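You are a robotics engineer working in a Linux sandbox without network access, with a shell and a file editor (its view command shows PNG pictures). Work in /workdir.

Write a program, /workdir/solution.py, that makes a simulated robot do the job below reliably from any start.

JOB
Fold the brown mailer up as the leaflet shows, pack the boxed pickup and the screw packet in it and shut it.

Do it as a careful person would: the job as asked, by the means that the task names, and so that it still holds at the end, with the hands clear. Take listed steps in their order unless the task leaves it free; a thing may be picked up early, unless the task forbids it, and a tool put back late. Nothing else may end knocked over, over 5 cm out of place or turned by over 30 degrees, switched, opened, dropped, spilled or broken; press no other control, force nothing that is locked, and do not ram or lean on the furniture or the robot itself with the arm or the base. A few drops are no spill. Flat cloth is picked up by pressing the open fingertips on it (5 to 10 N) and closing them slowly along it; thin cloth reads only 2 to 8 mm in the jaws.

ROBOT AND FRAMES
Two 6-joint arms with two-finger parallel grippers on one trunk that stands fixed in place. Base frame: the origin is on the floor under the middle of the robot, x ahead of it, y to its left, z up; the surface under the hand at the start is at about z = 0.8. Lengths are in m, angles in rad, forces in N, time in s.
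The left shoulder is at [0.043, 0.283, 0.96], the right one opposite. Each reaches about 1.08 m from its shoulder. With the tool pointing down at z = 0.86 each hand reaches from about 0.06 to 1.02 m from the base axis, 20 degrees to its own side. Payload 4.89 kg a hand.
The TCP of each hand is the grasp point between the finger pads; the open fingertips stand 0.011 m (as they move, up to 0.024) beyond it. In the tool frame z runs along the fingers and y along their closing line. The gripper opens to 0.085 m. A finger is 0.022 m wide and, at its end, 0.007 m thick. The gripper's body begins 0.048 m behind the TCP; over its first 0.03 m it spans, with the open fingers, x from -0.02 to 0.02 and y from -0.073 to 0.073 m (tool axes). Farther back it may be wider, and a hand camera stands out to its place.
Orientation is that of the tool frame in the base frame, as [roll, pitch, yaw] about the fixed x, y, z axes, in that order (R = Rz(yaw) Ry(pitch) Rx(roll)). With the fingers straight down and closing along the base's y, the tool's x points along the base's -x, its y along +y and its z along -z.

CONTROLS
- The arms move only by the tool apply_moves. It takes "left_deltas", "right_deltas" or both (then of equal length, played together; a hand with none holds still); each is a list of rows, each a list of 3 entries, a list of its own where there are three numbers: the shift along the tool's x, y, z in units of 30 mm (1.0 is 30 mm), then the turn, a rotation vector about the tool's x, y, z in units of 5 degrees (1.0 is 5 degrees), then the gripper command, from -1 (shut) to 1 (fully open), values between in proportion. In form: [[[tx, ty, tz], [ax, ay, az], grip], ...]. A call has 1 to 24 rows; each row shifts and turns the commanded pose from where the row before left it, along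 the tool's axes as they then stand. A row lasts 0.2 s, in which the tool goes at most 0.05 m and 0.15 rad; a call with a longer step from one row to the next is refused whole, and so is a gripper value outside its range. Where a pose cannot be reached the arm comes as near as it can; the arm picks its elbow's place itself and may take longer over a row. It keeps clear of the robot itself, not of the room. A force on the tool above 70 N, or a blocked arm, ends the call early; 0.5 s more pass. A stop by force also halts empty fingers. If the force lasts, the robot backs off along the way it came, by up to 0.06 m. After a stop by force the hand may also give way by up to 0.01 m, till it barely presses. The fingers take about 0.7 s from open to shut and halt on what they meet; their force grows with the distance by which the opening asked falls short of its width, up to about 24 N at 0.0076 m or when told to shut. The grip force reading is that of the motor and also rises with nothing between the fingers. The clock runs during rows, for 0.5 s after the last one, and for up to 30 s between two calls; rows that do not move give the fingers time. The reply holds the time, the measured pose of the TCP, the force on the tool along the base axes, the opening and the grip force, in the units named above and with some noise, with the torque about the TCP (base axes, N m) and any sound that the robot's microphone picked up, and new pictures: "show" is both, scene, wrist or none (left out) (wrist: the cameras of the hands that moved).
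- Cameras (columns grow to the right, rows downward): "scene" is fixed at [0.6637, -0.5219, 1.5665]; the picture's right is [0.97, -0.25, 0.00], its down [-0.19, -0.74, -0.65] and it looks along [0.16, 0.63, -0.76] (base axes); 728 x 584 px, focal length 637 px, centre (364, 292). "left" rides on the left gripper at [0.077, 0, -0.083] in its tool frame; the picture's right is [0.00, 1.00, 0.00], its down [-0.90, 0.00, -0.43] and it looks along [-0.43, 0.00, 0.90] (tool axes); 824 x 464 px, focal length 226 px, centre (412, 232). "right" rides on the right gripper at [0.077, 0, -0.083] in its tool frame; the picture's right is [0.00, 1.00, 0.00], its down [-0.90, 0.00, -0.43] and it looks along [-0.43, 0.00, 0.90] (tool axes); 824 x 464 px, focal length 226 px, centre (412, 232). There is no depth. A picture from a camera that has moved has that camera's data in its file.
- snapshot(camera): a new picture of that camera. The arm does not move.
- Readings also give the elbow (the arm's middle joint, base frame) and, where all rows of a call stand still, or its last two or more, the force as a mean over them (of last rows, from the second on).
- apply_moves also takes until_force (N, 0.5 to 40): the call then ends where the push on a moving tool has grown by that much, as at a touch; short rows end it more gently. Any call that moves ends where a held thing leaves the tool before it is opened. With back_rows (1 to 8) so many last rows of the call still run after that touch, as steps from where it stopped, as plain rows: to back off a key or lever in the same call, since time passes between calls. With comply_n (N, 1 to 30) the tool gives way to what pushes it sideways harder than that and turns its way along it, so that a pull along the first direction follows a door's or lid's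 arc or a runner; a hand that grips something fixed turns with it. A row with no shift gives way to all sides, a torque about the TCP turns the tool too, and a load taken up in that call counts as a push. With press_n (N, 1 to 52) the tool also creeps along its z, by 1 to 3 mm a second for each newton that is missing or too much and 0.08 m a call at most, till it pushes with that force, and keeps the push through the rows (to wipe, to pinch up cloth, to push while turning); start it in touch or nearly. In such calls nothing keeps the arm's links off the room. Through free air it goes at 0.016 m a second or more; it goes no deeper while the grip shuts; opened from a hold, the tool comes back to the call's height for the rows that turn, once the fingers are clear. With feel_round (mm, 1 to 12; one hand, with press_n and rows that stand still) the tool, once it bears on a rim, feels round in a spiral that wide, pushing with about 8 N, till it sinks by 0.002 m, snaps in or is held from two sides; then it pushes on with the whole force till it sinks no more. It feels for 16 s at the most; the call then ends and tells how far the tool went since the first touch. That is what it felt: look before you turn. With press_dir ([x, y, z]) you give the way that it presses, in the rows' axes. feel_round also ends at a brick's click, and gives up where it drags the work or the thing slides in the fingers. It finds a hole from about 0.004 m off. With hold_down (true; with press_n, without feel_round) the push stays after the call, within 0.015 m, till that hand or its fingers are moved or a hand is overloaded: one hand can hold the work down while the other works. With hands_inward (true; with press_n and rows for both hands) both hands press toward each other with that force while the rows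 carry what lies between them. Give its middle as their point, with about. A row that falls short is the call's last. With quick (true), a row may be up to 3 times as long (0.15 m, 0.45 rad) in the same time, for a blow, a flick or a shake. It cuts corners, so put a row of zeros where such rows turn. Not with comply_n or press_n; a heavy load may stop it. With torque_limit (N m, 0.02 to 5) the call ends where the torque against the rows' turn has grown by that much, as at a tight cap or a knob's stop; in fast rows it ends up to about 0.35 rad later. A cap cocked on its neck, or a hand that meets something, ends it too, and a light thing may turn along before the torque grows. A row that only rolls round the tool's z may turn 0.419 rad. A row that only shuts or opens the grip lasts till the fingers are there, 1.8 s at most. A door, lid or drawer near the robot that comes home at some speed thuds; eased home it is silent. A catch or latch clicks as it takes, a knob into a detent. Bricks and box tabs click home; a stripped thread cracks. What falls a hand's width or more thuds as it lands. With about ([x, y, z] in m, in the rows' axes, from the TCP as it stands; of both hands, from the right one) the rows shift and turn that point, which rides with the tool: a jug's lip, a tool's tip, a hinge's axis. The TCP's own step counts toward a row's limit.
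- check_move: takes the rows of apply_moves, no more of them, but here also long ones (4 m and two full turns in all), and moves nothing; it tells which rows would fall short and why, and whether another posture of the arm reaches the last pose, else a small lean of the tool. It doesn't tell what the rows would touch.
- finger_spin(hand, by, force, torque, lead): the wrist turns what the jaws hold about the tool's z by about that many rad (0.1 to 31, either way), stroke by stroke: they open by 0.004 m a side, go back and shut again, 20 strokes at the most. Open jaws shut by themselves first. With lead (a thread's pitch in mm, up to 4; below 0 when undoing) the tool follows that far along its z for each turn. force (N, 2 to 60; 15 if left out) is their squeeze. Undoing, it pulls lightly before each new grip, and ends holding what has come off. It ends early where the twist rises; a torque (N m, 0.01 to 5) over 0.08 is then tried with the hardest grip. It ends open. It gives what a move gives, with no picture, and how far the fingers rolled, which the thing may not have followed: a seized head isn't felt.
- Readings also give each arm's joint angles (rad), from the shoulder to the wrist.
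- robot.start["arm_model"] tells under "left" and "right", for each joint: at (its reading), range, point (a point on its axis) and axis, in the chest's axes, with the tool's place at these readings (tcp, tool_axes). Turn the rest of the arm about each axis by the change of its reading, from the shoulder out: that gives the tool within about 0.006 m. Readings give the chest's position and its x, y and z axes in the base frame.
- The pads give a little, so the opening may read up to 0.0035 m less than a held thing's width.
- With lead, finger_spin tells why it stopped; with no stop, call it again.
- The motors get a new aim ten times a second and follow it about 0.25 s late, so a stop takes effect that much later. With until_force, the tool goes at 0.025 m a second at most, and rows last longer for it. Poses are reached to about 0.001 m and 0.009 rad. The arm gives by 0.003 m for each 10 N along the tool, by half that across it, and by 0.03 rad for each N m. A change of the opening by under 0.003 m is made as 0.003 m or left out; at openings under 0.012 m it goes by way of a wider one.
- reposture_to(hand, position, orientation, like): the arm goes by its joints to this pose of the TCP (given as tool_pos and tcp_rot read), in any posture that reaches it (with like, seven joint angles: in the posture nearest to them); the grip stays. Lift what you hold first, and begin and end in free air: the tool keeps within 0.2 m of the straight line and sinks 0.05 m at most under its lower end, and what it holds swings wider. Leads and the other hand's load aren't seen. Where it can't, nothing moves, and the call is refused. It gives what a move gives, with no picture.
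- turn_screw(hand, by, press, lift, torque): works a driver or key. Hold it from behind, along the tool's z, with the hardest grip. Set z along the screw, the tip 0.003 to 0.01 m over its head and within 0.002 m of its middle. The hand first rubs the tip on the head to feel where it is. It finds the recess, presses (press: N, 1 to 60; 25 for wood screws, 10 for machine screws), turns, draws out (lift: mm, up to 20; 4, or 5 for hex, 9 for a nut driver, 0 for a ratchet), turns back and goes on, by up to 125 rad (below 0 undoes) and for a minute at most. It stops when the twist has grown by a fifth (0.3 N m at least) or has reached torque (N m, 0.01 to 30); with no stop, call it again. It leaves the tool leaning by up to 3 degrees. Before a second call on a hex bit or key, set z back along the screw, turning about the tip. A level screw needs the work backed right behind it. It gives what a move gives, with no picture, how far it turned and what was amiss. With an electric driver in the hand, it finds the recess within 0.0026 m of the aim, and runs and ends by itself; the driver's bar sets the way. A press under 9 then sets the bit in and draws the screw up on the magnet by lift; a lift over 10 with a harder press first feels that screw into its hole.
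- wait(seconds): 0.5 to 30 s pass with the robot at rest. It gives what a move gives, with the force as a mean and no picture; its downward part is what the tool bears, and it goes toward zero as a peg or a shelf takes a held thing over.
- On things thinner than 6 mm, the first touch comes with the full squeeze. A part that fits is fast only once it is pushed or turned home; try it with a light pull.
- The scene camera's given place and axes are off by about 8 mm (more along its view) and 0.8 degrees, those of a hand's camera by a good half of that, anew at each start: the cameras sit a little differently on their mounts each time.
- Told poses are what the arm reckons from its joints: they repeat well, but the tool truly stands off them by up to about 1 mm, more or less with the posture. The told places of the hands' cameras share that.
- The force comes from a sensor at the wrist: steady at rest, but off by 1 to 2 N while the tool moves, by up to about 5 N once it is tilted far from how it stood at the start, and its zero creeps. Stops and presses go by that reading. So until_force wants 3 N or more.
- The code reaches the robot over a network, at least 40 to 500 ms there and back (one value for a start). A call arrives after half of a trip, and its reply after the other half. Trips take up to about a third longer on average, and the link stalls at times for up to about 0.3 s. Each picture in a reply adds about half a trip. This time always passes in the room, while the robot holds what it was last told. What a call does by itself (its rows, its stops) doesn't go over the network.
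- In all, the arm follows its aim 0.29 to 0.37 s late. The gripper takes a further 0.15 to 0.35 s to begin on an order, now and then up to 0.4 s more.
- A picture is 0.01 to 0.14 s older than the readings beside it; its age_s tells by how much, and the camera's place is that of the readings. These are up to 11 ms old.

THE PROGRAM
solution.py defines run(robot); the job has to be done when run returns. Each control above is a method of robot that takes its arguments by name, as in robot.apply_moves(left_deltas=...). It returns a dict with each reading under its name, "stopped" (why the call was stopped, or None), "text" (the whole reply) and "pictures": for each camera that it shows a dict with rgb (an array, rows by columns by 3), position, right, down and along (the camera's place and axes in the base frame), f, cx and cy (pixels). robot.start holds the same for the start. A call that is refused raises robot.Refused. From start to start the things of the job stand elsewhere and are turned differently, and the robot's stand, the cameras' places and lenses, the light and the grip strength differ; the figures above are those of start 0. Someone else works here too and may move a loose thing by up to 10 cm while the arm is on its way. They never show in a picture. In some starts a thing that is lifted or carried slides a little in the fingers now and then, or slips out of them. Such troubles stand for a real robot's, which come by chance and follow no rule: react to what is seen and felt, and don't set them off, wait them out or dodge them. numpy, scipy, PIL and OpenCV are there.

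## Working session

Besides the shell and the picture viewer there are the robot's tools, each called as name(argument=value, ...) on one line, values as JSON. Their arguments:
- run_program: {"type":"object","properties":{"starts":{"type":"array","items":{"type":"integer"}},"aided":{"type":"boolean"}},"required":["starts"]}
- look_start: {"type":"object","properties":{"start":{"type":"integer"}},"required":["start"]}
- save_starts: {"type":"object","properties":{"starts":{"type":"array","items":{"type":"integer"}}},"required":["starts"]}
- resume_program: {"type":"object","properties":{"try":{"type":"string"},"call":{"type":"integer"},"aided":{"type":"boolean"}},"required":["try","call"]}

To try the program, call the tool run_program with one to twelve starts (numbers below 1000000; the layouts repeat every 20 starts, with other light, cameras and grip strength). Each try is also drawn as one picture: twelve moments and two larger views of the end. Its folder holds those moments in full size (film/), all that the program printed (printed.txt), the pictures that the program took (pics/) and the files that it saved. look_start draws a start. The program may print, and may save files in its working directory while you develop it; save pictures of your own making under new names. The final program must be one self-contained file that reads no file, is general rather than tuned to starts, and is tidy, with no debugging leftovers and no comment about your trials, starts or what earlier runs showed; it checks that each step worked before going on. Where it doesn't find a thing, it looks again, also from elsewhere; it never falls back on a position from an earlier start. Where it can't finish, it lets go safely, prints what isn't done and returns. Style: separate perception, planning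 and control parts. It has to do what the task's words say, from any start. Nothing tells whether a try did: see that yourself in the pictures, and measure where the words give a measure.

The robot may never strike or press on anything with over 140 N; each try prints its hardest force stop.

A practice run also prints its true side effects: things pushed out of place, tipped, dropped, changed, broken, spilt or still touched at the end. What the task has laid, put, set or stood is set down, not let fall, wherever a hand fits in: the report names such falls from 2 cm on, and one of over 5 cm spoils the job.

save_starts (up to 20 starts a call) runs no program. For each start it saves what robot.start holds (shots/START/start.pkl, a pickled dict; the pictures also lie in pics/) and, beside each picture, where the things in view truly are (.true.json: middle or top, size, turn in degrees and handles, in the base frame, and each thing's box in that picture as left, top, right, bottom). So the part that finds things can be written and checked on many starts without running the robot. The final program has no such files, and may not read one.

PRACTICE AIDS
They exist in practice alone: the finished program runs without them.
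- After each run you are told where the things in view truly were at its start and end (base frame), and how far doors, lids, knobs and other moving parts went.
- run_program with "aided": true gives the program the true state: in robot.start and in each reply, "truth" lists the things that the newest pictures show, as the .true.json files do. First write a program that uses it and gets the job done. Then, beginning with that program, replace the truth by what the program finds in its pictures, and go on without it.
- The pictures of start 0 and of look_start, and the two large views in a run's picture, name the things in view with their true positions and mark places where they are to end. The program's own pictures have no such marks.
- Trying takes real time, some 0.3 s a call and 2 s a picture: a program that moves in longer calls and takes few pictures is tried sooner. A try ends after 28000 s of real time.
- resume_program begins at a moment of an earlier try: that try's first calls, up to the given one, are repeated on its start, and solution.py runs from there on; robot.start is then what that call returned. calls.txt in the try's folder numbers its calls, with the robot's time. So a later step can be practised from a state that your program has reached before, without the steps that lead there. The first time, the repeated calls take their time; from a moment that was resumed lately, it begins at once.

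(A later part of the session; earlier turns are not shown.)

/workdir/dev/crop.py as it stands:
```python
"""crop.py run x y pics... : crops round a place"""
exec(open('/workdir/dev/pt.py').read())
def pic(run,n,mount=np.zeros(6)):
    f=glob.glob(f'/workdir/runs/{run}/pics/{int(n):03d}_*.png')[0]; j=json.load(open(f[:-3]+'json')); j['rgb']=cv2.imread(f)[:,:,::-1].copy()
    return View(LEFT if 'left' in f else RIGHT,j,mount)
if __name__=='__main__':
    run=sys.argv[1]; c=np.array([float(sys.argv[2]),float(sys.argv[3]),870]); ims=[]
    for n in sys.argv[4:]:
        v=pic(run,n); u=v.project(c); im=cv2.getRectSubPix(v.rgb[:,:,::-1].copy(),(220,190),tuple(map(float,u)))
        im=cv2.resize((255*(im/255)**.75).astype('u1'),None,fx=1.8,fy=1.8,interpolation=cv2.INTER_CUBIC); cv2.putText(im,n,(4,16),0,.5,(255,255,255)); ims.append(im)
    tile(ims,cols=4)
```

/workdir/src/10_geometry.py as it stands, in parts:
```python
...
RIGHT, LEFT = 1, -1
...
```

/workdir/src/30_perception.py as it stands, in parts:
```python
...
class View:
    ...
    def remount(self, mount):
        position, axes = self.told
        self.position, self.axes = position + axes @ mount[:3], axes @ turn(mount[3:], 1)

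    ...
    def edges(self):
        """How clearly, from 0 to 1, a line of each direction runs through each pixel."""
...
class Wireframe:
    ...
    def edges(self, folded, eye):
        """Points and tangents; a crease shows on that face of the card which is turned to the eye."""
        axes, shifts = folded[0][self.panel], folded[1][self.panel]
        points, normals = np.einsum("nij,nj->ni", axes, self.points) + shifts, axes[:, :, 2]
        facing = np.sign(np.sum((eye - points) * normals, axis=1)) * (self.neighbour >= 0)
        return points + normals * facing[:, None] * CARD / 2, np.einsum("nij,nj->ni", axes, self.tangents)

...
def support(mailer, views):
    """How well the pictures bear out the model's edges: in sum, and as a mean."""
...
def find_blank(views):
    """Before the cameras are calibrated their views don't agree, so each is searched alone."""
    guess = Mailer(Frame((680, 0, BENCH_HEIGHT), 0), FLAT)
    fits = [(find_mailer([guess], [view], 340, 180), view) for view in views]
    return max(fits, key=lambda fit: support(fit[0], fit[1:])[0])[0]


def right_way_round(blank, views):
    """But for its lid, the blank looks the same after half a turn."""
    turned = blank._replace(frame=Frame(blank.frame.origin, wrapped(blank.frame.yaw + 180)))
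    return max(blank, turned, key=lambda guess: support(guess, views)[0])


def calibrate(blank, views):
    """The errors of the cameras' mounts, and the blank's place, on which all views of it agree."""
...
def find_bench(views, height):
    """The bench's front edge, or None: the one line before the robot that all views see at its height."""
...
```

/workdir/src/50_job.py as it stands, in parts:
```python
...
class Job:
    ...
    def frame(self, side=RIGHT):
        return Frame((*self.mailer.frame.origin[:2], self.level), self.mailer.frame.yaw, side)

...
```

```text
truly, at the end (base frame, m): brown mailer middle [0.511, -0.006, 0.801], turned -90.0 degrees; brown mailer right wall top middle [0.511, -0.091, 0.861], turned to 89.1 degrees (shut 90.0, open 0.0); brown mailer left wall top middle [0.511, 0.079, 0.86], turned to 90.7 degrees (shut 90.0, open 0.0); brown mailer right outer wall middle [0.511, -0.095, 0.831], turned to 89.5 degrees (shut 90.0, open 0.0); brown mailer left outer wall middle [0.511, 0.082, 0.831], turned to 89.5 degrees (shut 90.0, open 0.0); brown mailer right lid wing middle [0.512, -0.083, 0.837], turned to 91.4 degrees (shut 90.0, open 0.0); brown mailer left lid wing middle [0.513, 0.071, 0.837], turned to 90.2 degrees (shut 90.0, open 0.0); brown mailer right inner wall middle [0.511, -0.088, 0.832], turned to 90.2 degrees (shut 90.0, open 0.0); brown mailer left inner wall middle [0.511, 0.075, 0.832], turned to 88.6 degrees (shut 90.0, open 0.0); brown mailer lid middle [0.511, -0.006, 0.858], turned to 91.5 degrees (shut 90.0, open 0.0); brown mailer back wall middle [0.557, -0.006, 0.831], turned to 91.3 degrees (shut 90.0, open 0.0); brown mailer tuck flap middle [0.467, -0.006, 0.83], turned to 88.1 degrees (shut 90.0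, open 0.0); brown mailer front wall middle [0.464, -0.006, 0.831], turned to 89.2 degrees (shut 90.0, open 0.0); felt polishing block middle [0.573, -0.546, 0.818], turned -98.0 degrees; bench tuner switch middle [0.947, 0.122, 0.845], turned to -0.0 degrees (shut 0.0, open 50.0); mailer leaflet middle [0.978, -0.297, 0.943], turned -98.0 degrees
truly, parts that move: brown mailer right inner wall turns from 90 (shut) to 0 (open) degrees: -0 at the start, -0 to 110.6 on the way, 90.2 at the end; brown mailer right wall top turns from 90 (shut) to 0 (open) degrees: -0 at the start, -0 to 98.5 on the way, 89.1 at the end; brown mailer right outer wall turns from 90 (shut) to 0 (open) degrees: -0 at the start, -0 to 90.4 on the way, 89.5 at the end; brown mailer right back ear turns from 90 (shut) to 0 (open) degrees: 0 at the start, -24.6 to 158.1 on the way, 89.4 at the end; brown mailer right lid wing turns from 90 (shut) to 0 (open) degrees: 0 at the start, 0 to 165.1 on the way, 91.4 at the end; brown mailer left front ear turns from 90 (shut) to 0 (open) degrees: -0 at the start, -28.1 to 165.3 on the way, 89.4 at the end; brown mailer left inner wall turns from 90 (shut) to 0 (open) degrees: -0 at the start, -0 to 108.7 on the way, 88.6 at the end; brown mailer right front ear turns from 90 (shut) to 0 (open) degrees: -0 at the start, -28.1 to 161.8 on the way, 89.4 at the end
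The mailer is folded, packed and shut.

start 4309: the program did not end by itself; ended at 32 s after 22 calls; force stops 0; side effects: none; picture: runs/060_start4309/film.png
truly, at the start (base frame, m): brown mailer middle [0.816, 0.153, 0.801], turned 137.0 degrees; boxed pickup middle [0.93, 0.35, 0.809], turned -107.0 degrees; brown mailer inside top [0.813, 0.15, 0.803], turned 137.0 degrees; screw packet middle [0.912, -0.091, 0.808], turned -66.0 degrees; brown mailer right inner wall middle [0.683, 0.279, 0.801], turned to -0.0 degrees (shut 90.0, open 0.0); brown mailer right wall top middle [0.706, 0.257, 0.801], turned to -0.0 degrees (shut 90.0, open 0.0); brown mailer right outer wall middle [0.73, 0.234, 0.801], turned to -0.0 degrees (shut 90.0, open 0.0); brown mailer right front ear middle [0.791, 0.279, 0.801], turned to -0.0 degrees (shut 90.0, open 0.0); brown mailer right back ear middle [0.688, 0.171, 0.801], turned to 0.0 degrees (shut 90.0, open 0.0); brown mailer tuck flap middle [0.664, -0.007, 0.801], turned to -0.0 degrees (shut 90.0, open 0.0); brown mailer right lid wing middle [0.641, 0.112, 0.801], turned to 0.0 degrees (shut 90.0, open 0.0); brown mailer lid middle [0.712, 0.044, 0.801], turned to -0.0 degrees (shut 90.0, open 0.0); brown mailer front wall middle [0.868, 0.208, 0.801], turned to -0.0 degrees (shut 90.0, open 0.0); strings drawer middle [0.584, 0.483, 0.671], slid to 0.0 (shut 0.0, open 0.336); brown mailer back wall middle [0.763, 0.098, 0.801], turned to -0.0 degrees (shut 90.0, open 0.0); brown mailer left lid wing middle [0.784, -0.023, 0.801], turned to 0.0 degrees (shut 90.0, open 0.0)
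truly, at the end (base frame, m): brown mailer middle [0.816, 0.153, 0.801], turned 137.0 degrees; boxed pickup middle [0.93, 0.35, 0.809], turned -107.0 degrees; brown mailer inside top [0.813, 0.15, 0.803], turned 137.0 degrees; screw packet middle [0.912, -0.091, 0.808], turned -66.0 degrees; brown mailer left lid wing middle [0.784, -0.023, 0.801], turned to 0.0 degrees (shut 90.0, open 0.0); brown mailer right front ear middle [0.791, 0.279, 0.801], turned to -0.0 degrees (shut 90.0, open 0.0); brown mailer left back ear middle [0.841, 0.027, 0.801], turned to 0.0 degrees (shut 90.0, open 0.0); brown mailer right outer wall middle [0.73, 0.234, 0.801], turned to -0.0 degrees (shut 90.0, open 0.0); brown mailer front wall middle [0.868, 0.208, 0.801], turned to -0.0 degrees (shut 90.0, open 0.0); brown mailer right wall top middle [0.706, 0.257, 0.801], turned to -0.0 degrees (shut 90.0, open 0.0); brown mailer lid middle [0.712, 0.044, 0.801], turned to -0.0 degrees (shut 90.0, open 0.0); brown mailer back wall middle [0.763, 0.098, 0.801], turned to -0.0 degrees (shut 90.0, open 0.0); brown mailer right inner wall middle [0.683, 0.279, 0.801], turned to -0.0 degrees (shut 90.0, open 0.0); brown mailer left outer wall middle [0.901, 0.072, 0.801], turned to -0.0 degrees (shut 90.0, open 0.0); brown mailer left wall top middle [0.925, 0.049, 0.801], turned to -0.0 degrees (shut 90.0, open 0.0); brown mailer tuck flap middle [0.664, -0.007, 0.801], turned to -0.0 degrees (shut 90.0, open 0.0)
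truly, parts that move: brown mailer right inner wall turns from 90 (shut) to 0 (open) degrees: -0 at the start, -0 to -0 on the way, -0 at the end; brown mailer right wall top turns from 90 (shut) to 0 (open) degrees: -0 at the start, -0 to -0 on the way, -0 at the end; brown mailer right outer wall turns from 90 (shut) to 0 (open) degrees: -0 at the start, -0 to -0 on the way, -0 at the end; brown mailer right front ear turns from 90 (shut) to 0 (open) degrees: -0 at the start, -0 to -0 on the way, -0 at the end; brown mailer right back ear turns from 90 (shut) to 0 (open) degrees: 0 at the start, 0 to 0 on the way, 0 at the end; brown mailer tuck flap turns from 90 (shut) to 0 (open) degrees: -0 at the start, -0 to -0 on the way, -0 at the end; brown mailer right lid wing turns from 90 (shut) to 0 (open) degrees: 0 at the start, 0 to 0 on the way, 0 at the end; brown mailer lid turns from 90 (shut) to 0 (open) degrees: -0 at the start, -0 to -0 on the way, -0 at the end

start 5410: the program ran to its end; ended at 1752 s after 551 calls; force stops 0; side effects: none; picture: runs/060_start5410/film.png
truly, at the start (base frame, m): brown mailer middle [0.696, 0.009, 0.801], turned 137.0 degrees; boxed pickup middle [0.87, 0.163, 0.809], turned -62.0 degrees; brown mailer inside top [0.693, 0.006, 0.803], turned 137.0 degrees; screw packet middle [0.917, -0.174, 0.808], turned -69.0 degrees; brown mailer right front ear middle [0.67, 0.135, 0.801], turned to -0.0 degrees (shut 90.0, open 0.0); brown mailer right inner wall middle [0.562, 0.134, 0.801], turned to -0.0 degrees (shut 90.0, open 0.0); brown mailer right wall top middle [0.585, 0.112, 0.801], turned to -0.0 degrees (shut 90.0, open 0.0); brown mailer right outer wall middle [0.609, 0.09, 0.801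], turned to -0.0 degrees (shut 90.0, open 0.0); brown mailer front wall middle [0.747, 0.064, 0.801], turned to -0.0 degrees (shut 90.0, open 0.0); strings drawer middle [0.545, 0.347, 0.671], slid to 0.0 (shut 0.0, open 0.336); brown mailer right back ear middle [0.568, 0.027, 0.801], turned to 0.0 degrees (shut 90.0, open 0.0); bench tuner switch middle [0.977, 0.268, 0.845], turned to -0.0 degrees (shut 0.0, open 50.0); nut blank middle [0.881, 0.546, 0.806], turned -85.0 degrees; battery tester test button middle [0.987, 0.416, 0.842], slid to -0.0 (shut 0.0, open 0.004); nine-volt battery middle [0.635, 0.679, 0.812], turned -85.0 degrees; brown mailer back wall middle [0.644, -0.046, 0.801], turned to -0.0 degrees (shut 90.0, open 0.0)
truly, at the end (base frame, m): brown mailer left wall top middle [0.496, 0.081, 0.861], turned to 89.6 degrees (shut 90.0, open 0.0); brown mailer right wall top middle [0.494, -0.089, 0.86], turned to 92.6 degrees (shut 90.0, open 0.0); brown mailer left outer wall middle [0.496, 0.085, 0.831], turned to 89.5 degrees (shut 90.0, open 0.0); brown mailer right outer wall middle [0.494, -0.092, 0.831], turned to 89.5 degrees (shut 90.0, open 0.0); brown mailer right lid wing middle [0.496, -0.08, 0.837], turned to 91.9 degrees (shut 90.0, open 0.0); brown mailer left lid wing middle [0.498, 0.072, 0.837], turned to 92.7 degrees (shut 90.0, open 0.0); brown mailer left inner wall middle [0.496, 0.078, 0.832], turned to 89.7 degrees (shut 90.0, open 0.0); brown mailer right inner wall middle [0.494, -0.085, 0.832], turned to 86.7 degrees (shut 90.0, open 0.0); brown mailer lid middle [0.495, -0.004, 0.858], turned to 91.4 degrees (shut 90.0, open 0.0); brown mailer back wall middle [0.541, -0.004, 0.831], turned to 91.3 degrees (shut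 90.0, open 0.0); brown mailer tuck flap middle [0.451, -0.003, 0.83], turned to 88.2 degrees (shut 90.0, open 0.0); brown mailer front wall middle [0.448, -0.003, 0.831], turned to 89.1 degrees (shut 90.0, open 0.0); cloths drawer middle [0.593, -0.231, 0.671], slid to 0.0 (shut 0.0, open 0.336); felt polishing block middle [0.765, -0.467, 0.818], turned -85.0 degrees
truly, parts that move: brown mailer right front ear turns from 90 (shut) to 0 (open) degrees: -0 at the start, -23.3 to 161.5 on the way, 89.4 at the end; brown mailer right inner wall turns from 90 (shut) to 0 (open) degrees: -0 at the start, -0 to 110.4 on the way, 86.7 at the end; brown mailer right wall top turns from 90 (shut) to 0 (open) degrees: -0 at the start, -0 to 92.7 on the way, 92.6 at the end; brown mailer right outer wall turns from 90 (shut) to 0 (open) degrees: -0 at the start, -0 to 90.4 on the way, 89.5 at the end; brown mailer front wall turns from 90 (shut) to 0 (open) degrees: -0 at the start, -0 to 144.6 on the way, 89.1 at the end; strings drawer slides from 0 (shut) to 336 (open) mm: 0 at the start, 0 to 0 on the way, 0 at the end; brown mailer right back ear turns from 90 (shut) to 0 (open) degrees: 0 at the start, -16.9 to 156.7 on the way, 89.4 at the end; bench tuner switch turns from 0 (shut) to 50 (open) degrees: -0 at the start, -0 to -0 on the way, -0 at the end
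While trying to pack the boxed pickup: stopped in row 7 (left hand): the held thing left the tool; the commanded pose is now the measured one
The mailer is folded, packed and shut.

start 6511: the program did not end by itself; ended at 37 s after 22 calls; force stops 0; side effects: none; picture: runs/060_start6511/film.png
truly, at the start (base frame, m): brown mailer middle [0.721, -0.038, 0.801], turned 153.0 degrees; boxed pickup middle [0.839, 0.12, 0.809], turned -176.0 degrees; brown mailer inside top [0.719, -0.042, 0.803], turned 153.0 degrees; screw packet middle [0.773, -0.323, 0.808], turned -74.0 degrees; brown mailer right front ear middle [0.662, 0.076, 0.801], turned to -0.0 degrees (shut 90.0, open 0.0); brown mailer right inner wall middle [0.559, 0.046, 0.801], turned to -0.0 degrees (shut 90.0, open 0.0); brown mailer right wall top middle [0.587, 0.032, 0.801], turned to -0.0 degrees (shut 90.0, open 0.0); brown mailer right outer wall middle [0.616, 0.016, 0.801], turned to -0.0 degrees (shut 90.0, open 0.0); brown mailer tuck flap middle [0.619, -0.234, 0.801], turned to -0.0 degrees (shut 90.0, open 0.0); brown mailer front wall middle [0.756, 0.029, 0.801], turned to -0.0 degrees (shut 90.0, open 0.0); brown mailer right lid wing middle [0.565, -0.126, 0.801], turned to 0.0 degrees (shut 90.0, open 0.0); brown mailer right back ear middle [0.593, -0.056, 0.801], turned to 0.0 degrees (shut 90.0, open 0.0); brown mailer lid middle [0.651, -0.172, 0.801], turned to -0.0 degrees (shut 90.0, open 0.0); brown mailer back wall middle [0.686, -0.106, 0.801], turned to -0.0 degrees (shut 90.0, open 0.0); brown mailer left lid wing middle [0.739, -0.217, 0.801], turned to 0.0 degrees (shut 90.0, open 0.0); brown mailer left front ear middle [0.848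, -0.021, 0.801], turned to -0.0 degrees (shut 90.0, open 0.0)
truly, at the end (base frame, m): brown mailer middle [0.721, -0.038, 0.801], turned 153.0 degrees; boxed pickup middle [0.839, 0.12, 0.809], turned -176.0 degrees; brown mailer inside top [0.719, -0.042, 0.803], turned 153.0 degrees; screw packet middle [0.773, -0.323, 0.808], turned -74.0 degrees; brown mailer left lid wing middle [0.739, -0.217, 0.801], turned to 0.0 degrees (shut 90.0, open 0.0); brown mailer front wall middle [0.756, 0.029, 0.801], turned to -0.0 degrees (shut 90.0, open 0.0); brown mailer left back ear middle [0.78, -0.153, 0.801], turned to 0.0 degrees (shut 90.0, open 0.0); brown mailer right front ear middle [0.662, 0.076, 0.801], turned to -0.0 degrees (shut 90.0, open 0.0); brown mailer lid middle [0.651, -0.172, 0.801], turned to -0.0 degrees (shut 90.0, open 0.0); brown mailer back wall middle [0.686, -0.106, 0.801], turned to -0.0 degrees (shut 90.0, open 0.0); brown mailer tuck flap middle [0.619, -0.234, 0.801], turned to -0.0 degrees (shut 90.0, open 0.0); brown mailer left outer wall middle [0.826, -0.093, 0.801], turned to -0.0 degrees (shut 90.0, open 0.0); brown mailer left front ear middle [0.848, -0.021, 0.801], turned to -0.0 degrees (shut 90.0, open 0.0); brown mailer right outer wall middle [0.616, 0.016, 0.801], turned to -0.0 degrees (shut 90.0, open 0.0); brown mailer left wall top middle [0.855, -0.108, 0.801], turned to -0.0 degrees (shut 90.0, open 0.0); brown mailer left inner wall middle [0.883, -0.123, 0.801], turned to -0.0 degrees (shut 90.0, open 0.0)
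truly, parts that move: brown mailer right front ear turns from 90 (shut) to 0 (open) degrees: -0 at the start, -0 to -0 on the way, -0 at the end; brown mailer right inner wall turns from 90 (shut) to 0 (open) degrees: -0 at the start, -0 to -0 on the way, -0 at the end; brown mailer right wall top turns from 90 (shut) to 0 (open) degrees: -0 at the start, -0 to -0 on the way, -0 at the end; brown mailer right outer wall turns from 90 (shut) to 0 (open) degrees: -0 at the start, -0 to -0 on the way, -0 at the end; brown mailer tuck flap turns from 90 (shut) to 0 (open) degrees: -0 at the start, -0 to -0 on the way, -0 at the end; brown mailer front wall turns from 90 (shut) to 0 (open) degrees: -0 at the start, -0 to -0 on the way, -0 at the end; brown mailer right lid wing turns from 90 (shut) to 0 (open) degrees: 0 at the start, 0 to 0 on the way, 0 at the end; brown mailer right back ear turns from 90 (shut) to 0 (open) degrees: 0 at the start, 0 to 0 on the way, 0 at the end

start 7613: the program ran to its end; ended at 1444 s after 496 calls; force stops 0; side effects: none; picture: runs/060_start7613/film.png
truly, at the start (base frame, m): brown mailer middle [0.629, -0.102, 0.801], turned -83.0 degrees; boxed pickup middle [0.871, 0.053, 0.809], turned -164.0 degrees; brown mailer inside top [0.633, -0.101, 0.803], turned -83.0 degrees; screw packet middle [0.763, -0.382, 0.808], turned -101.0 degrees; brown mailer left inner wall middle [0.608, 0.08, 0.801], turned to -0.0 degrees (shut 90.0, open 0.0); brown mailer left wall top middle [0.612, 0.048, 0.801], turned to -0.0 degrees (shut 90.0, open 0.0); brown mailer left outer wall middle [0.616, 0.015, 0.801], turned to -0.0 degrees (shut 90.0, open 0.0); brown mailer left front ear middle [0.543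, -0.006, 0.801], turned to -0.0 degrees (shut 90.0, open 0.0); brown mailer left back ear middle [0.691, 0.011, 0.801], turned to 0.0 degrees (shut 90.0, open 0.0); brown mailer left lid wing middle [0.767, 0.013, 0.801], turned to 0.0 degrees (shut 90.0, open 0.0); brown mailer front wall middle [0.554, -0.11, 0.801], turned to -0.0 degrees (shut 90.0, open 0.0); brown mailer back wall middle [0.705, -0.093, 0.801], turned to -0.0 degrees (shut 90.0, open 0.0); brown mailer right inner wall middle [0.65, -0.283, 0.801], turned to -0.0 degrees (shut 90.0, open 0.0); brown mailer right wall top middle [0.647, -0.252, 0.801], turned to -0.0 degrees (shut 90.0, open 0.0); brown mailer right outer wall middle [0.643, -0.219, 0.801], turned to -0.0 degrees (shut 90.0, open 0.0); brown mailer right front ear middle [0.567, -0.215, 0.801], turned to -0.0 degrees (shut 90.0, open 0.0)
truly, at the end (base frame, m): brown mailer middle [0.506, -0.005, 0.801], turned -95.0 degrees; brown mailer left wall top middle [0.514, 0.08, 0.861], turned to 89.3 degrees (shut 90.0, open 0.0); brown mailer right wall top middle [0.499, -0.09, 0.861], turned to 88.9 degrees (shut 90.0, open 0.0); brown mailer left outer wall middle [0.514, 0.083, 0.831], turned to 89.5 degrees (shut 90.0, open 0.0); brown mailer left lid wing middle [0.514, 0.071, 0.837], turned to 92.5 degrees (shut 90.0, open 0.0); brown mailer left inner wall middle [0.513, 0.076, 0.832], turned to 90.0 degrees (shut 90.0, open 0.0); brown mailer right outer wall middle [0.499, -0.093, 0.831], turned to 89.5 degrees (shut 90.0, open 0.0); brown mailer right lid wing middle [0.501, -0.081, 0.837], turned to 91.2 degrees (shut 90.0, open 0.0); brown mailer right inner wall middle [0.499, -0.086, 0.832], turned to 90.4 degrees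 (shut 90.0, open 0.0); brown mailer lid middle [0.507, -0.005, 0.858], turned to 91.3 degrees (shut 90.0, open 0.0); brown mailer back wall middle [0.552, -0.009, 0.831], turned to 91.3 degrees (shut 90.0, open 0.0); brown mailer tuck flap middle [0.462, -0.001, 0.83], turned to 88.3 degrees (shut 90.0, open 0.0); brown mailer front wall middle [0.46, -0.001, 0.831], turned to 89.1 degrees (shut 90.0, open 0.0); felt polishing block middle [0.539, -0.557, 0.818], turned -104.0 degrees; mailer leaflet middle [0.968, -0.332, 0.943], turned -104.0 degrees
truly, parts that move: brown mailer left inner wall turns from 90 (shut) to 0 (open) degrees: -0 at the start, -0 to 108.2 on the way, 90 at the end; brown mailer left wall top turns from 90 (shut) to 0 (open) degrees: -0 at the start, -0.3 to 99 on the way, 89.3 at the end; brown mailer left outer wall turns from 90 (shut) to 0 (open) degrees: -0 at the start, -0 to 90.4 on the way, 89.5 at the end; brown mailer left front ear turns from 90 (shut) to 0 (open) degrees: -0 at the start, -27.9 to 167.4 on the way, 89.4 at the end; brown mailer left back ear turns from 90 (shut) to 0 (open) degrees: 0 at the start, -24.2 to 162 on the way, 89.4 at the end; brown mailer left lid wing turns from 90 (shut) to 0 (open) degrees: 0 at the start, -0.9 to 164.9 on the way, 92.5 at the end; brown mailer front wall turns from 90 (shut) to 0 (open) degrees: -0 at the start, -0 to 146.8 on the way, 89.1 at the end; brown mailer back wall turns from 90 (shut) to 0 (open) degrees: -0 at the start, -0 to 146.5 on the way, 91.3 at the end
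The mailer is folded, packed and shut.

start 8714: the program ran to its end; ended at 1434 s after 469 calls; force stops 0; side effects: none; picture: runs/060_start8714/film.png
truly, at the start (base frame, m): brown mailer middle [0.728, -0.005, 0.801], turned -67.0 degrees; boxed pickup middle [0.873, 0.305, 0.809], turned -80.0 degrees; brown mailer inside top [0.732, -0.003, 0.803], turned -67.0 degrees; screw packet middle [0.941, -0.126, 0.808], turned -82.0 degrees; brown mailer right front ear middle [0.7, -0.13, 0.801], turned to -0.0 degrees (shut 90.0, open 0.0); brown mailer left inner wall middle [0.658, 0.164, 0.801], turned to -0.0 degrees (shut 90.0, open 0.0); brown mailer front wall middle [0.658, -0.034, 0.801], turned to -0.0 degrees (shut 90.0, open 0.0); brown mailer left wall top middle [0.67, 0.134, 0.801], turned to -0.0 degrees (shut 90.0, open 0.0); brown mailer left outer wall middle [0.683, 0.104, 0.801], turned to -0.0 degrees (shut 90.0, open 0.0); brown mailer left front ear middle [0.619, 0.064, 0.801], turned to -0.0 degrees (shut 90.0, open 0.0); brown mailer right outer wall middle [0.774, -0.114, 0.801], turned to -0.0 degrees (shut 90.0, open 0.0); brown mailer left back ear middle [0.756, 0.121, 0.801], turned to 0.0 degrees (shut 90.0, open 0.0); brown mailer right wall top middle [0.786, -0.144, 0.801], turned to -0.0 degrees (shut 90.0, open 0.0); brown mailer right inner wall middle [0.798, -0.174, 0.801], turned to -0.0 degrees (shut 90.0, open 0.0); brown mailer left lid wing middle [0.829, 0.144, 0.801], turned to 0.0 degrees (shut 90.0, open 0.0); bench tuner switch middle [0.97, 0.329, 0.845], turned to -0.0 degrees (shut 0.0, open 50.0)
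truly, at the end (base frame, m): brown mailer left wall top middle [0.511, 0.082, 0.861], turned to 89.8 degrees (shut 90.0, open 0.0); brown mailer right wall top middle [0.505, -0.089, 0.861], turned to 88.7 degrees (shut 90.0, open 0.0); brown mailer left outer wall middle [0.511, 0.085, 0.831], turned to 89.5 degrees (shut 90.0, open 0.0); brown mailer right outer wall middle [0.505, -0.092, 0.831], turned to 89.5 degrees (shut 90.0, open 0.0); brown mailer left lid wing middle [0.513, 0.073, 0.837], turned to 90.9 degrees (shut 90.0, open 0.0); brown mailer right lid wing middle [0.507, -0.08, 0.837], turned to 92.1 degrees (shut 90.0, open 0.0); brown mailer left inner wall middle [0.511, 0.078, 0.832], turned to 89.5 degrees (shut 90.0, open 0.0); brown mailer right inner wall middle [0.505, -0.085, 0.832], turned to 90.6 degrees (shut 90.0, open 0.0); brown mailer lid middle [0.508, -0.004, 0.858], turned to 91.4 degrees (shut 90.0, open 0.0); brown mailer back wall middle [0.554, -0.005, 0.831], turned to 91.3 degrees (shut 90.0, open 0.0); brown mailer tuck flap middle [0.464, -0.002, 0.83], turned to 88.2 degrees (shut 90.0, open 0.0); brown mailer front wall middle [0.461, -0.002, 0.831], turned to 89.1 degrees (shut 90.0, open 0.0); cloths drawer middle [0.612, -0.188, 0.671], slid to 0.0 (shut 0.0, open 0.336); felt polishing block middle [0.796, -0.416, 0.818], turned -82.0 degrees; strings drawer middle [0.535, 0.387, 0.671], slid to 0.0 (shut 0.0, open 0.336)
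truly, parts that move: brown mailer right front ear turns from 90 (shut) to 0 (open) degrees: -0 at the start, -27.7 to 161 on the way, 89.4 at the end; brown mailer left inner wall turns from 90 (shut) to 0 (open) degrees: -0 at the start, -0 to 102.6 on the way, 89.5 at the end; brown mailer front wall turns from 90 (shut) to 0 (open) degrees: -0 at the start, -0 to 146.2 on the way, 89.1 at the end; brown mailer left wall top turns from 90 (shut) to 0 (open) degrees: -0 at the start, -0.4 to 98.9 on the way, 89.8 at the end; brown mailer left outer wall turns from 90 (shut) to 0 (open) degrees: -0 at the start, -0 to 90.4 on the way, 89.5 at the end; brown mailer left front ear turns from 90 (shut) to 0 (open) degrees: -0 at the start, -27.7 to 164.6 on the way, 89.4 at the end; brown mailer right outer wall turns from 90 (shut) to 0 (open) degrees: -0 at the start, -0 to 90.4 on the way, 89.5 at the end; brown mailer left back ear turns from 90 (shut) to 0 (open) degrees: 0 at the start, -20.5 to 164.3 on the way, 89.4 at the end
The mailer is folded, packed and shut.

start 9815: the program ran to its end; ended at 1444 s after 529 calls; force stops 0; side effects: none; picture: runs/060_start9815/film.png
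truly, at the start (base frame, m): brown mailer middle [0.61, 0.149, 0.801], turned 104.0 degrees; boxed pickup middle [0.697, 0.432, 0.809], turned -85.0 degrees; brown mailer inside top [0.606, 0.148, 0.803], turned 104.0 degrees; screw packet middle [0.788, 0.024, 0.808], turned -70.0 degrees; brown mailer right inner wall middle [0.566, 0.326, 0.801], turned to -0.0 degrees (shut 90.0, open 0.0); brown mailer right wall top middle [0.574, 0.295, 0.801], turned to -0.0 degrees (shut 90.0, open 0.0); brown mailer left back ear middle [0.563, 0.029, 0.801], turned to 0.0 degrees (shut 90.0, open 0.0); brown mailer left inner wall middle [0.654, -0.029, 0.801], turned to -0.0 degrees (shut 90.0, open 0.0); brown mailer left lid wing middle [0.488, 0.017, 0.801], turned to 0.0 degrees (shut 90.0, open 0.0); bench tuner switch middle [0.827, 0.477, 0.845], turned to -0.0 degrees (shut 0.0, open 50.0); brown mailer left wall top middle [0.647, 0.002, 0.801], turned to -0.0 degrees (shut 90.0, open 0.0); brown mailer right front ear middle [0.657, 0.269, 0.801], turned to -0.0 degrees (shut 90.0, open 0.0); brown mailer right outer wall middle [0.582, 0.263, 0.801], turned to -0.0 degrees (shut 90.0, open 0.0); brown mailer left outer wall middle [0.639, 0.034, 0.801], turned to -0.0 degrees (shut 90.0, open 0.0); brown mailer right back ear middle [0.513, 0.233, 0.801], turned to 0.0 degrees (shut 90.0, open 0.0); brown mailer back wall middle [0.536, 0.13, 0.801], turned to -0.0 degrees (shut 90.0, open 0.0)
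truly, at the end (base frame, m): brown mailer left wall top middle [0.507, 0.08, 0.861], turned to 89.8 degrees (shut 90.0, open 0.0); brown mailer right wall top middle [0.497, -0.09, 0.861], turned to 90.0 degrees (shut 90.0, open 0.0); brown mailer left outer wall middle [0.508, 0.083, 0.831], turned to 89.5 degrees (shut 90.0, open 0.0); brown mailer left lid wing middle [0.509, 0.072, 0.837], turned to 89.0 degrees (shut 90.0, open 0.0); brown mailer left inner wall middle [0.507, 0.076, 0.832], turned to 89.5 degrees (shut 90.0, open 0.0); brown mailer right outer wall middle [0.497, -0.093, 0.831], turned to 89.5 degrees (shut 90.0, open 0.0); brown mailer right lid wing middle [0.5, -0.081, 0.837], turned to 91.4 degrees (shut 90.0, open 0.0); brown mailer right inner wall middle [0.498, -0.086, 0.832], turned to 89.3 degrees (shut 90.0, open 0.0); felt polishing block middle [0.702, -0.278, 0.818], turned -79.0 degrees; brown mailer lid middle [0.503, -0.005, 0.858], turned to 91.5 degrees (shut 90.0, open 0.0); brown mailer back wall middle [0.548, -0.008, 0.831], turned to 91.1 degrees (shut 90.0, open 0.0); brown mailer tuck flap middle [0.459, -0.002, 0.83], turned to 88.1 degrees (shut 90.0, open 0.0); brown mailer front wall middle [0.456, -0.002, 0.831], turned to 89.4 degrees (shut 90.0, open 0.0); open wax tin middle [0.859, -0.246, 0.81], turned -79.0 degrees; bench tuner switch middle [0.827, 0.477, 0.845], turned to -0.0 degrees (shut 0.0, open 50.0); mailer leaflet middle [0.965, 0.12, 0.943], turned -78.0 degrees
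truly, parts that move: brown mailer right inner wall turns from 90 (shut) to 0 (open) degrees: -0 at the start, -0 to 107.8 on the way, 89.3 at the end; brown mailer right wall top turns from 90 (shut) to 0 (open) degrees: -0 at the start, -0 to 98.5 on the way, 90 at the end; brown mailer left back ear turns from 90 (shut) to 0 (open) degrees: 0 at the start, -20.9 to 162.3 on the way, 89.4 at the end; brown mailer left inner wall turns from 90 (shut) to 0 (open) degrees: -0 at the start, -0 to 108.7 on the way, 89.5 at the end; brown mailer left lid wing turns from 90 (shut) to 0 (open) degrees: 0 at the start, -1.1 to 160.9 on the way, 89 at the end; bench tuner switch turns from 0 (shut) to 50 (open) degrees: -0 at the start, -0 to -0 on the way, -0 at the end; brown mailer left wall top turns from 90 (shut) to 0 (open) degrees: -0 at the start, -0.3 to 99 on the way, 89.8 at the end; brown mailer right front ear turns from 90 (shut) to 0 (open) degrees: -0 at the start, -35.3 to 161.8 on the way, 89.4 at the end
The mailer is folded, packed and shut.

start 10916: the program ran to its end; ended at 1249 s after 479 calls; force stops 0; side effects: none; picture: runs/060_start10916/film.png
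truly, at the start (base frame, m): brown mailer middle [0.639, -0.18, 0.801], turned 58.0 degrees; boxed pickup middle [0.795, 0.111, 0.809], turned -97.0 degrees; brown mailer inside top [0.636, -0.178, 0.803], turned 58.0 degrees; screw packet middle [0.807, -0.28, 0.808], turned -63.0 degrees; brown mailer left inner wall middle [0.542, -0.335, 0.801], turned to -0.0 degrees (shut 90.0, open 0.0); brown mailer left wall top middle [0.559, -0.308, 0.801], turned to -0.0 degrees (shut 90.0, open 0.0); brown mailer left outer wall middle [0.576, -0.28, 0.801], turned to -0.0 degrees (shut 90.0, open 0.0); brown mailer left back ear middle [0.52, -0.229, 0.801], turned to 0.0 degrees (shut 90.0, open 0.0); brown mailer left front ear middle [0.646, -0.308, 0.801], turned to -0.0 degrees (shut 90.0, open 0.0); brown mailer left lid wing middle [0.46, -0.183, 0.801], turned to 0.0 degrees (shut 90.0, open 0.0); brown mailer back wall middle [0.574, -0.139, 0.801], turned to -0.0 degrees (shut 90.0, open 0.0); brown mailer right lid wing middle [0.564, -0.017, 0.801], turned to 0.0 degrees (shut 90.0, open 0.0); brown mailer front wall middle [0.703, -0.22, 0.801], turned to -0.0 degrees (shut 90.0, open 0.0); brown mailer lid middle [0.512, -0.1, 0.801], turned to -0.0 degrees (shut 90.0, open 0.0); brown mailer right back ear middle [0.632, -0.051, 0.801], turned to 0.0 degrees (shut 90.0, open 0.0); brown mailer tuck flap middle [0.452, -0.062, 0.801], turned to -0.0 degrees (shut 90.0, open 0.0)
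truly, at the end (base frame, m): brown mailer middle [0.504, 0.003, 0.801], turned -88.0 degrees; boxed pickup middle [0.797, 0.11, 0.809], turned -98.0 degrees; brown mailer inside top [0.508, 0.004, 0.803], turned -88.0 degrees; screw packet middle [0.807, -0.28, 0.808], turned -63.0 degrees; brown mailer left lid wing middle [0.57, 0.103, 0.899], turned to 0.7 degrees (shut 90.0, open 0.0); brown mailer right lid wing middle [0.576, -0.093, 0.899], turned to 0.1 degrees (shut 90.0, open 0.0); brown mailer right wall top middle [0.506, -0.082, 0.86], turned to 92.7 degrees (shut 90.0, open 0.0); brown mailer left wall top middle [0.502, 0.089, 0.86], turned to 94.0 degrees (shut 90.0, open 0.0); brown mailer tuck flap middle [0.609, 0.006, 0.961], turned to -1.5 degrees (shut 90.0, open 0.0); brown mailer right back ear middle [0.533, -0.081, 0.83], turned to 89.4 degrees (shut 90.0, open 0.0); brown mailer right outer wall middle [0.506, -0.085, 0.831], turned to 89.5 degrees (shut 90.0, open 0.0); brown mailer left back ear middle [0.528, 0.089, 0.83], turned to 89.4 degrees (shut 90.0, open 0.0); brown mailer left outer wall middle [0.501, 0.092, 0.831], turned to 89.5 degrees (shut 90.0, open 0.0); brown mailer right inner wall middle [0.506, -0.078, 0.832], turned to 86.6 degrees (shut 90.0, open 0.0); brown mailer left inner wall middle [0.502, 0.085, 0.831], turned to 85.3 degrees (shut 90.0, open 0.0); brown mailer right front ear middle [0.48, -0.082, 0.829], turned to 89.4 degrees (shut 90.0, open 0.0)
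truly, parts that move: brown mailer left inner wall turns from 90 (shut) to 0 (open) degrees: -0 at the start, -0 to 109.5 on the way, 85.3 at the end; brown mailer left wall top turns from 90 (shut) to 0 (open) degrees: -0 at the start, -0.4 to 98.1 on the way, 94 at the end; brown mailer left outer wall turns from 90 (shut) to 0 (open) degrees: -0 at the start, -0 to 90.4 on the way, 89.5 at the end; brown mailer left back ear turns from 90 (shut) to 0 (open) degrees: 0 at the start, -13.1 to 163.2 on the way, 89.4 at the end; brown mailer left front ear turns from 90 (shut) to 0 (open) degrees: -0 at the start, -18.3 to 161.1 on the way, 89.4 at the end; brown mailer left lid wing turns from 90 (shut) to 0 (open) degrees: 0 at the start, 0 to 1 on the way, 0.7 at the end; brown mailer back wall turns from 90 (shut) to 0 (open) degrees: -0 at the start, -0 to 142.4 on the way, 89.2 at the end; brown mailer right lid wing turns from 90 (shut) to 0 (open) degrees: 0 at the start, 0 to 0.1 on the way, 0.1 at the end
While trying to pack the boxed pickup: the boxed pickup isn't between the fingers
While trying to pack the boxed pickup: the boxed pickup isn't between the fingers
While trying to pack the boxed pickup: the boxed pickup isn't between the fingers
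While trying to pack the boxed pickup: the boxed pickup isn't between the fingers
Stopped: 4 attempts to pack the boxed pickup failed. Not done: pack the boxed pickup, pack the screw packet, fold the lid's right wing, fold the tuck flap, fold the lid's left wing, shut the lid.

start 12018: the program ran to its end; ended at 1529 s after 500 calls; force stops 0; side effects: none; picture: runs/060_start12018/film.png
truly, at the start (base frame, m): brown mailer middle [0.695, 0.039, 0.801], turned -43.0 degrees; boxed pickup middle [0.782, 0.36, 0.809], turned 4.0 degrees; brown mailer inside top [0.698, 0.042, 0.803], turned -43.0 degrees; screw packet middle [0.902, -0.037, 0.808], turned -63.0 degrees; brown mailer front wall middle [0.644, -0.017, 0.801], turned to -0.0 degrees (shut 90.0, open 0.0); brown mailer right front ear middle [0.722, -0.087, 0.801], turned to -0.0 degrees (shut 90.0, open 0.0); brown mailer left front ear middle [0.568, 0.056, 0.801], turned to -0.0 degrees (shut 90.0, open 0.0); brown mailer left inner wall middle [0.562, 0.163, 0.801], turned to -0.0 degrees (shut 90.0, open 0.0); brown mailer left wall top middle [0.585, 0.142, 0.801], turned to -0.0 degrees (shut 90.0, open 0.0); brown mailer right outer wall middle [0.782, -0.042, 0.801], turned to -0.0 degrees (shut 90.0, open 0.0); brown mailer left back ear middle [0.669, 0.165, 0.801], turned to 0.0 degrees (shut 90.0, open 0.0); brown mailer left outer wall middle [0.609, 0.119, 0.801], turned to -0.0 degrees (shut 90.0, open 0.0); brown mailer left lid wing middle [0.726, 0.216, 0.801], turned to 0.0 degrees (shut 90.0, open 0.0); brown mailer right wall top middle [0.806, -0.064, 0.801], turned to -0.0 degrees (shut 90.0, open 0.0); felt polishing block middle [0.779,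 -0.315, 0.818], turned -77.0 degrees; brown mailer right inner wall middle [0.829, -0.086, 0.801], turned to -0.0 degrees (shut 90.0, open 0.0)
truly, at the end (base frame, m): brown mailer left wall top middle [0.509, 0.078, 0.861], turned to 89.9 degrees (shut 90.0, open 0.0); brown mailer right wall top middle [0.505, -0.092, 0.861], turned to 89.1 degrees (shut 90.0, open 0.0); brown mailer left outer wall middle [0.509, 0.081, 0.831], turned to 89.5 degrees (shut 90.0, open 0.0); brown mailer right outer wall middle [0.505, -0.096, 0.831], turned to 89.5 degrees (shut 90.0, open 0.0); brown mailer left lid wing middle [0.51, 0.069, 0.837], turned to 91.5 degrees (shut 90.0, open 0.0); brown mailer right lid wing middle [0.507, -0.083, 0.837], turned to 93.4 degrees (shut 90.0, open 0.0); brown mailer left inner wall middle [0.509, 0.074, 0.832], turned to 89.4 degrees (shut 90.0, open 0.0); brown mailer right inner wall middle [0.505, -0.088, 0.832], turned to 90.2 degrees (shut 90.0, open 0.0); brown mailer lid middle [0.507, -0.007, 0.858], turned to 91.4 degrees (shut 90.0, open 0.0); brown mailer back wall middle [0.553, -0.008, 0.831], turned to 91.3 degrees (shut 90.0, open 0.0); brown mailer tuck flap middle [0.463, -0.006, 0.83], turned to 88.1 degrees (shut 90.0, open 0.0); brown mailer front wall middle [0.46, -0.006, 0.831], turned to 89.1 degrees (shut 90.0, open 0.0); felt polishing block middle [0.779, -0.315, 0.818], turned -77.0 degrees; open wax tin middle [0.935, -0.279, 0.81], turned -77.0 degrees; bench tuner switch middle [0.887, 0.443, 0.845], turned to -0.0 degrees (shut 0.0, open 50.0)
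truly, parts that move: brown mailer front wall turns from 90 (shut) to 0 (open) degrees: -0 at the start, -0 to 147.2 on the way, 89.1 at the end; brown mailer right front ear turns from 90 (shut) to 0 (open) degrees: -0 at the start, -28.9 to 158.3 on the way, 89.4 at the end; brown mailer left front ear turns from 90 (shut) to 0 (open) degrees: -0 at the start, -28.9 to 166.8 on the way, 89.4 at the end; brown mailer left inner wall turns from 90 (shut) to 0 (open) degrees: -0 at the start, -0 to 100.3 on the way, 89.4 at the end; brown mailer left wall top turns from 90 (shut) to 0 (open) degrees: -0 at the start, -0.5 to 99.1 on the way, 89.9 at the end; brown mailer right outer wall turns from 90 (shut) to 0 (open) degrees: -0 at the start, -0 to 90.4 on the way, 89.5 at the end; brown mailer left back ear turns from 90 (shut) to 0 (open) degrees: 0 at the start, -19.7 to 164.3 on the way, 89.4 at the end; brown mailer left outer wall turns from 90 (shut) to 0 (open) degrees: -0 at the start, -0.3 to 90.4 on the way, 89.5 at the end
The mailer is folded, packed and shut.

start 13119: the program ran to its end; ended at 1472 s after 556 calls; force stops 0; side effects: none; picture: runs/060_start13119/film.png
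truly, at the start (base frame, m): brown mailer middle [0.713, -0.106, 0.801], turned 33.0 degrees; boxed pickup middle [0.949, 0.162, 0.809], turned -63.0 degrees; brown mailer inside top [0.711, -0.102, 0.803], turned 33.0 degrees; screw packet middle [0.838, -0.27, 0.808], turned -100.0 degrees; brown mailer left inner wall middle [0.56, -0.206, 0.801], turned to -0.0 degrees (shut 90.0, open 0.0); brown mailer left wall top middle [0.587, -0.188, 0.801], turned to -0.0 degrees (shut 90.0, open 0.0); brown mailer left outer wall middle [0.614, -0.17, 0.801], turned to -0.0 degrees (shut 90.0, open 0.0); brown mailer left back ear middle [0.584, -0.101, 0.801], turned to 0.0 degrees (shut 90.0, open 0.0); brown mailer left front ear middle [0.666, -0.225, 0.801], turned to -0.0 degrees (shut 90.0, open 0.0); brown mailer left lid wing middle [0.549, -0.034, 0.801], turned to 0.0 degrees (shut 90.0, open 0.0); brown mailer back wall middle [0.671, -0.042, 0.801], turned to -0.0 degrees (shut 90.0, open 0.0); brown mailer front wall middle [0.754, -0.169, 0.801], turned to -0.0 degrees (shut 90.0, open 0.0); brown mailer lid middle [0.63, 0.02, 0.801], turned to -0.0 degrees (shut 90.0, open 0.0); felt polishing block middle [0.63, -0.497, 0.818], turned -102.0 degrees
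truly, at the end (base frame, m): brown mailer left wall top middle [0.514, 0.081, 0.861], turned to 89.5 degrees (shut 90.0, open 0.0); brown mailer right wall top middle [0.505, -0.09, 0.861], turned to 86.8 degrees (shut 90.0, open 0.0); brown mailer left outer wall middle [0.514, 0.084, 0.831], turned to 89.5 degrees (shut 90.0, open 0.0); brown mailer right outer wall middle [0.504, -0.093, 0.831], turned to 89.5 degrees (shut 90.0, open 0.0); brown mailer left lid wing middle [0.515, 0.072, 0.837], turned to 90.3 degrees (shut 90.0, open 0.0); brown mailer right lid wing middle [0.507, -0.081, 0.837], turned to 90.9 degrees (shut 90.0, open 0.0); brown mailer left inner wall middle [0.513, 0.077, 0.832], turned to 89.8 degrees (shut 90.0, open 0.0); brown mailer right inner wall middle [0.505, -0.086, 0.832], turned to 92.4 degrees (shut 90.0, open 0.0); brown mailer lid middle [0.509, -0.004, 0.858], turned to 91.5 degrees (shut 90.0, open 0.0); brown mailer back wall middle [0.555, -0.007, 0.831], turned to 91.3 degrees (shut 90.0, open 0.0); brown mailer tuck flap middle [0.465, -0.002, 0.83], turned to 88.1 degrees (shut 90.0, open 0.0); brown mailer front wall middle [0.462, -0.002, 0.831], turned to 89.2 degrees (shut 90.0, open 0.0); cloths drawer middle [0.536, -0.22, 0.671], slid to 0.0 (shut 0.0, open 0.336); felt polishing block middle [0.63, -0.497, 0.818], turned -102.0 degrees; strings drawer middle [0.662, 0.346, 0.671], slid to 0.0 (shut 0.0, open 0.336); open wax tin middle [0.787, -0.532, 0.81], turned -102.0 degrees
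truly, parts that move: brown mailer left inner wall turns from 90 (shut) to 0 (open) degrees: -0 at the start, -0 to 108.4 on the way, 89.8 at the end; brown mailer left wall top turns from 90 (shut) to 0 (open) degrees: -0 at the start, -0.3 to 98.6 on the way, 89.5 at the end; brown mailer left outer wall turns from 90 (shut) to 0 (open) degrees: -0 at the start, -0.4 to 90.4 on the way, 89.5 at the end; brown mailer left back ear turns from 90 (shut) to 0 (open) degrees: 0 at the start, -16.7 to 161.9 on the way, 89.4 at the end; brown mailer left front ear turns from 90 (shut) to 0 (open) degrees: -0 at the start, -22.2 to 165.3 on the way, 89.4 at the end; brown mailer left lid wing turns from 90 (shut) to 0 (open) degrees: 0 at the start, -1 to 162.4 on the way, 90.3 at the end; brown mailer back wall turns from 90 (shut) to 0 (open) degrees: -0 at the start, -0 to 143.7 on the way, 91.3 at the end; brown mailer front wall turns from 90 (shut) to 0 (open) degrees: -0 at the start, -0 to 144.3 on the way, 89.2 at the end
The mailer is folded, packed and shut.
```

```bash
cd /workdir
for s in 4309 6511; do ls runs/060_start$s; wc -c runs/060_start$s/printed.txt; tail -n 3 runs/060_start$s/calls.txt; done; free -m; cat /sys/fs/cgroup/memory.max /sys/fs/cgroup/memory.events /sys/fs/cgroup/memory.peak 2>/dev/null; dmesg 2>/dev/null | tail -5
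cat > dev/t_mem.py <<'EOF'
import sys,resource; A=sys.argv[1:]; __name__='x'; exec(open('/workdir/dev/crop.py').read())
def mem(t): print(t,'%.0f MB %.1fs'%(resource.getrusage(0).ru_maxrss/1024,time.process_time()),end='; ')
run=A[0]; nums=sorted({int(os.path.basename(f)[:3]) for f in glob.glob(f'runs/{run}/pics/*.png')}); nums=[n for n in nums if n][:14]
mem('start'); V=[pic(run,n) for n in nums]; b=find_blank(V[4:6]); mem('blank'); M,b=calibrate(b,V[6:]); b=right_way_round(b,V[6:]); mem('cal'); [v.remount(M[v.side]) for v in V]; e=find_bench(V[:4],b.frame.origin[2]); mem('bench')
print(V[0].edges.dtype,b.frame.origin,'%.2f'%b.frame.yaw,M[LEFT],M[RIGHT],'%.1f'%support(b,V[6:])[0],e.origin,e.yaw)
EOF
python3 dev/t_mem.py 060_start4309; python3 dev/t_mem.py 060_start6511
```

```text
calls.txt
film
film.png
pics
printed.txt
solution.py
0 runs/060_start4309/printed.txt
20 31.4 s apply_moves
21 31.4 s snapshot
22 31.5 s snapshot
calls.txt
film
film.png
pics
printed.txt
solution.py
0 runs/060_start6511/printed.txt
20 36.3 s apply_moves
21 36.6 s snapshot
22 37.0 s snapshot
               total        used        free      shared  buff/cache   available
Mem:            3984         354        3385          13         481        3630
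Swap:              0           0           0
start 94 MB 0.7s; blank 275 MB 6.3s; cal 439 MB 16.0s; bench 532 MB 20.3s; float32 [815.3 152.5 800.7] 136.44 [ 1.7  1.  10.   0.2  0.   0.4] [ 4.2  0.5  5.8 -0.4 -0.4  0.2] 389.2 [423.7  26.7 800.7] -86.39999999999952
start 95 MB 0.6s; blank 275 MB 6.1s; cal 439 MB 15.8s; bench 532 MB 19.9s; float32 [720.8 -38.1 801.9] 152.47 [-1.9 -1.6  3.7  0.4  0.2 -0. ] [-3.3  3.6  0.1  0.1 -0.1  0.1] 395.5 [312.8 -48.4 801.9] -98.7999999999997
```

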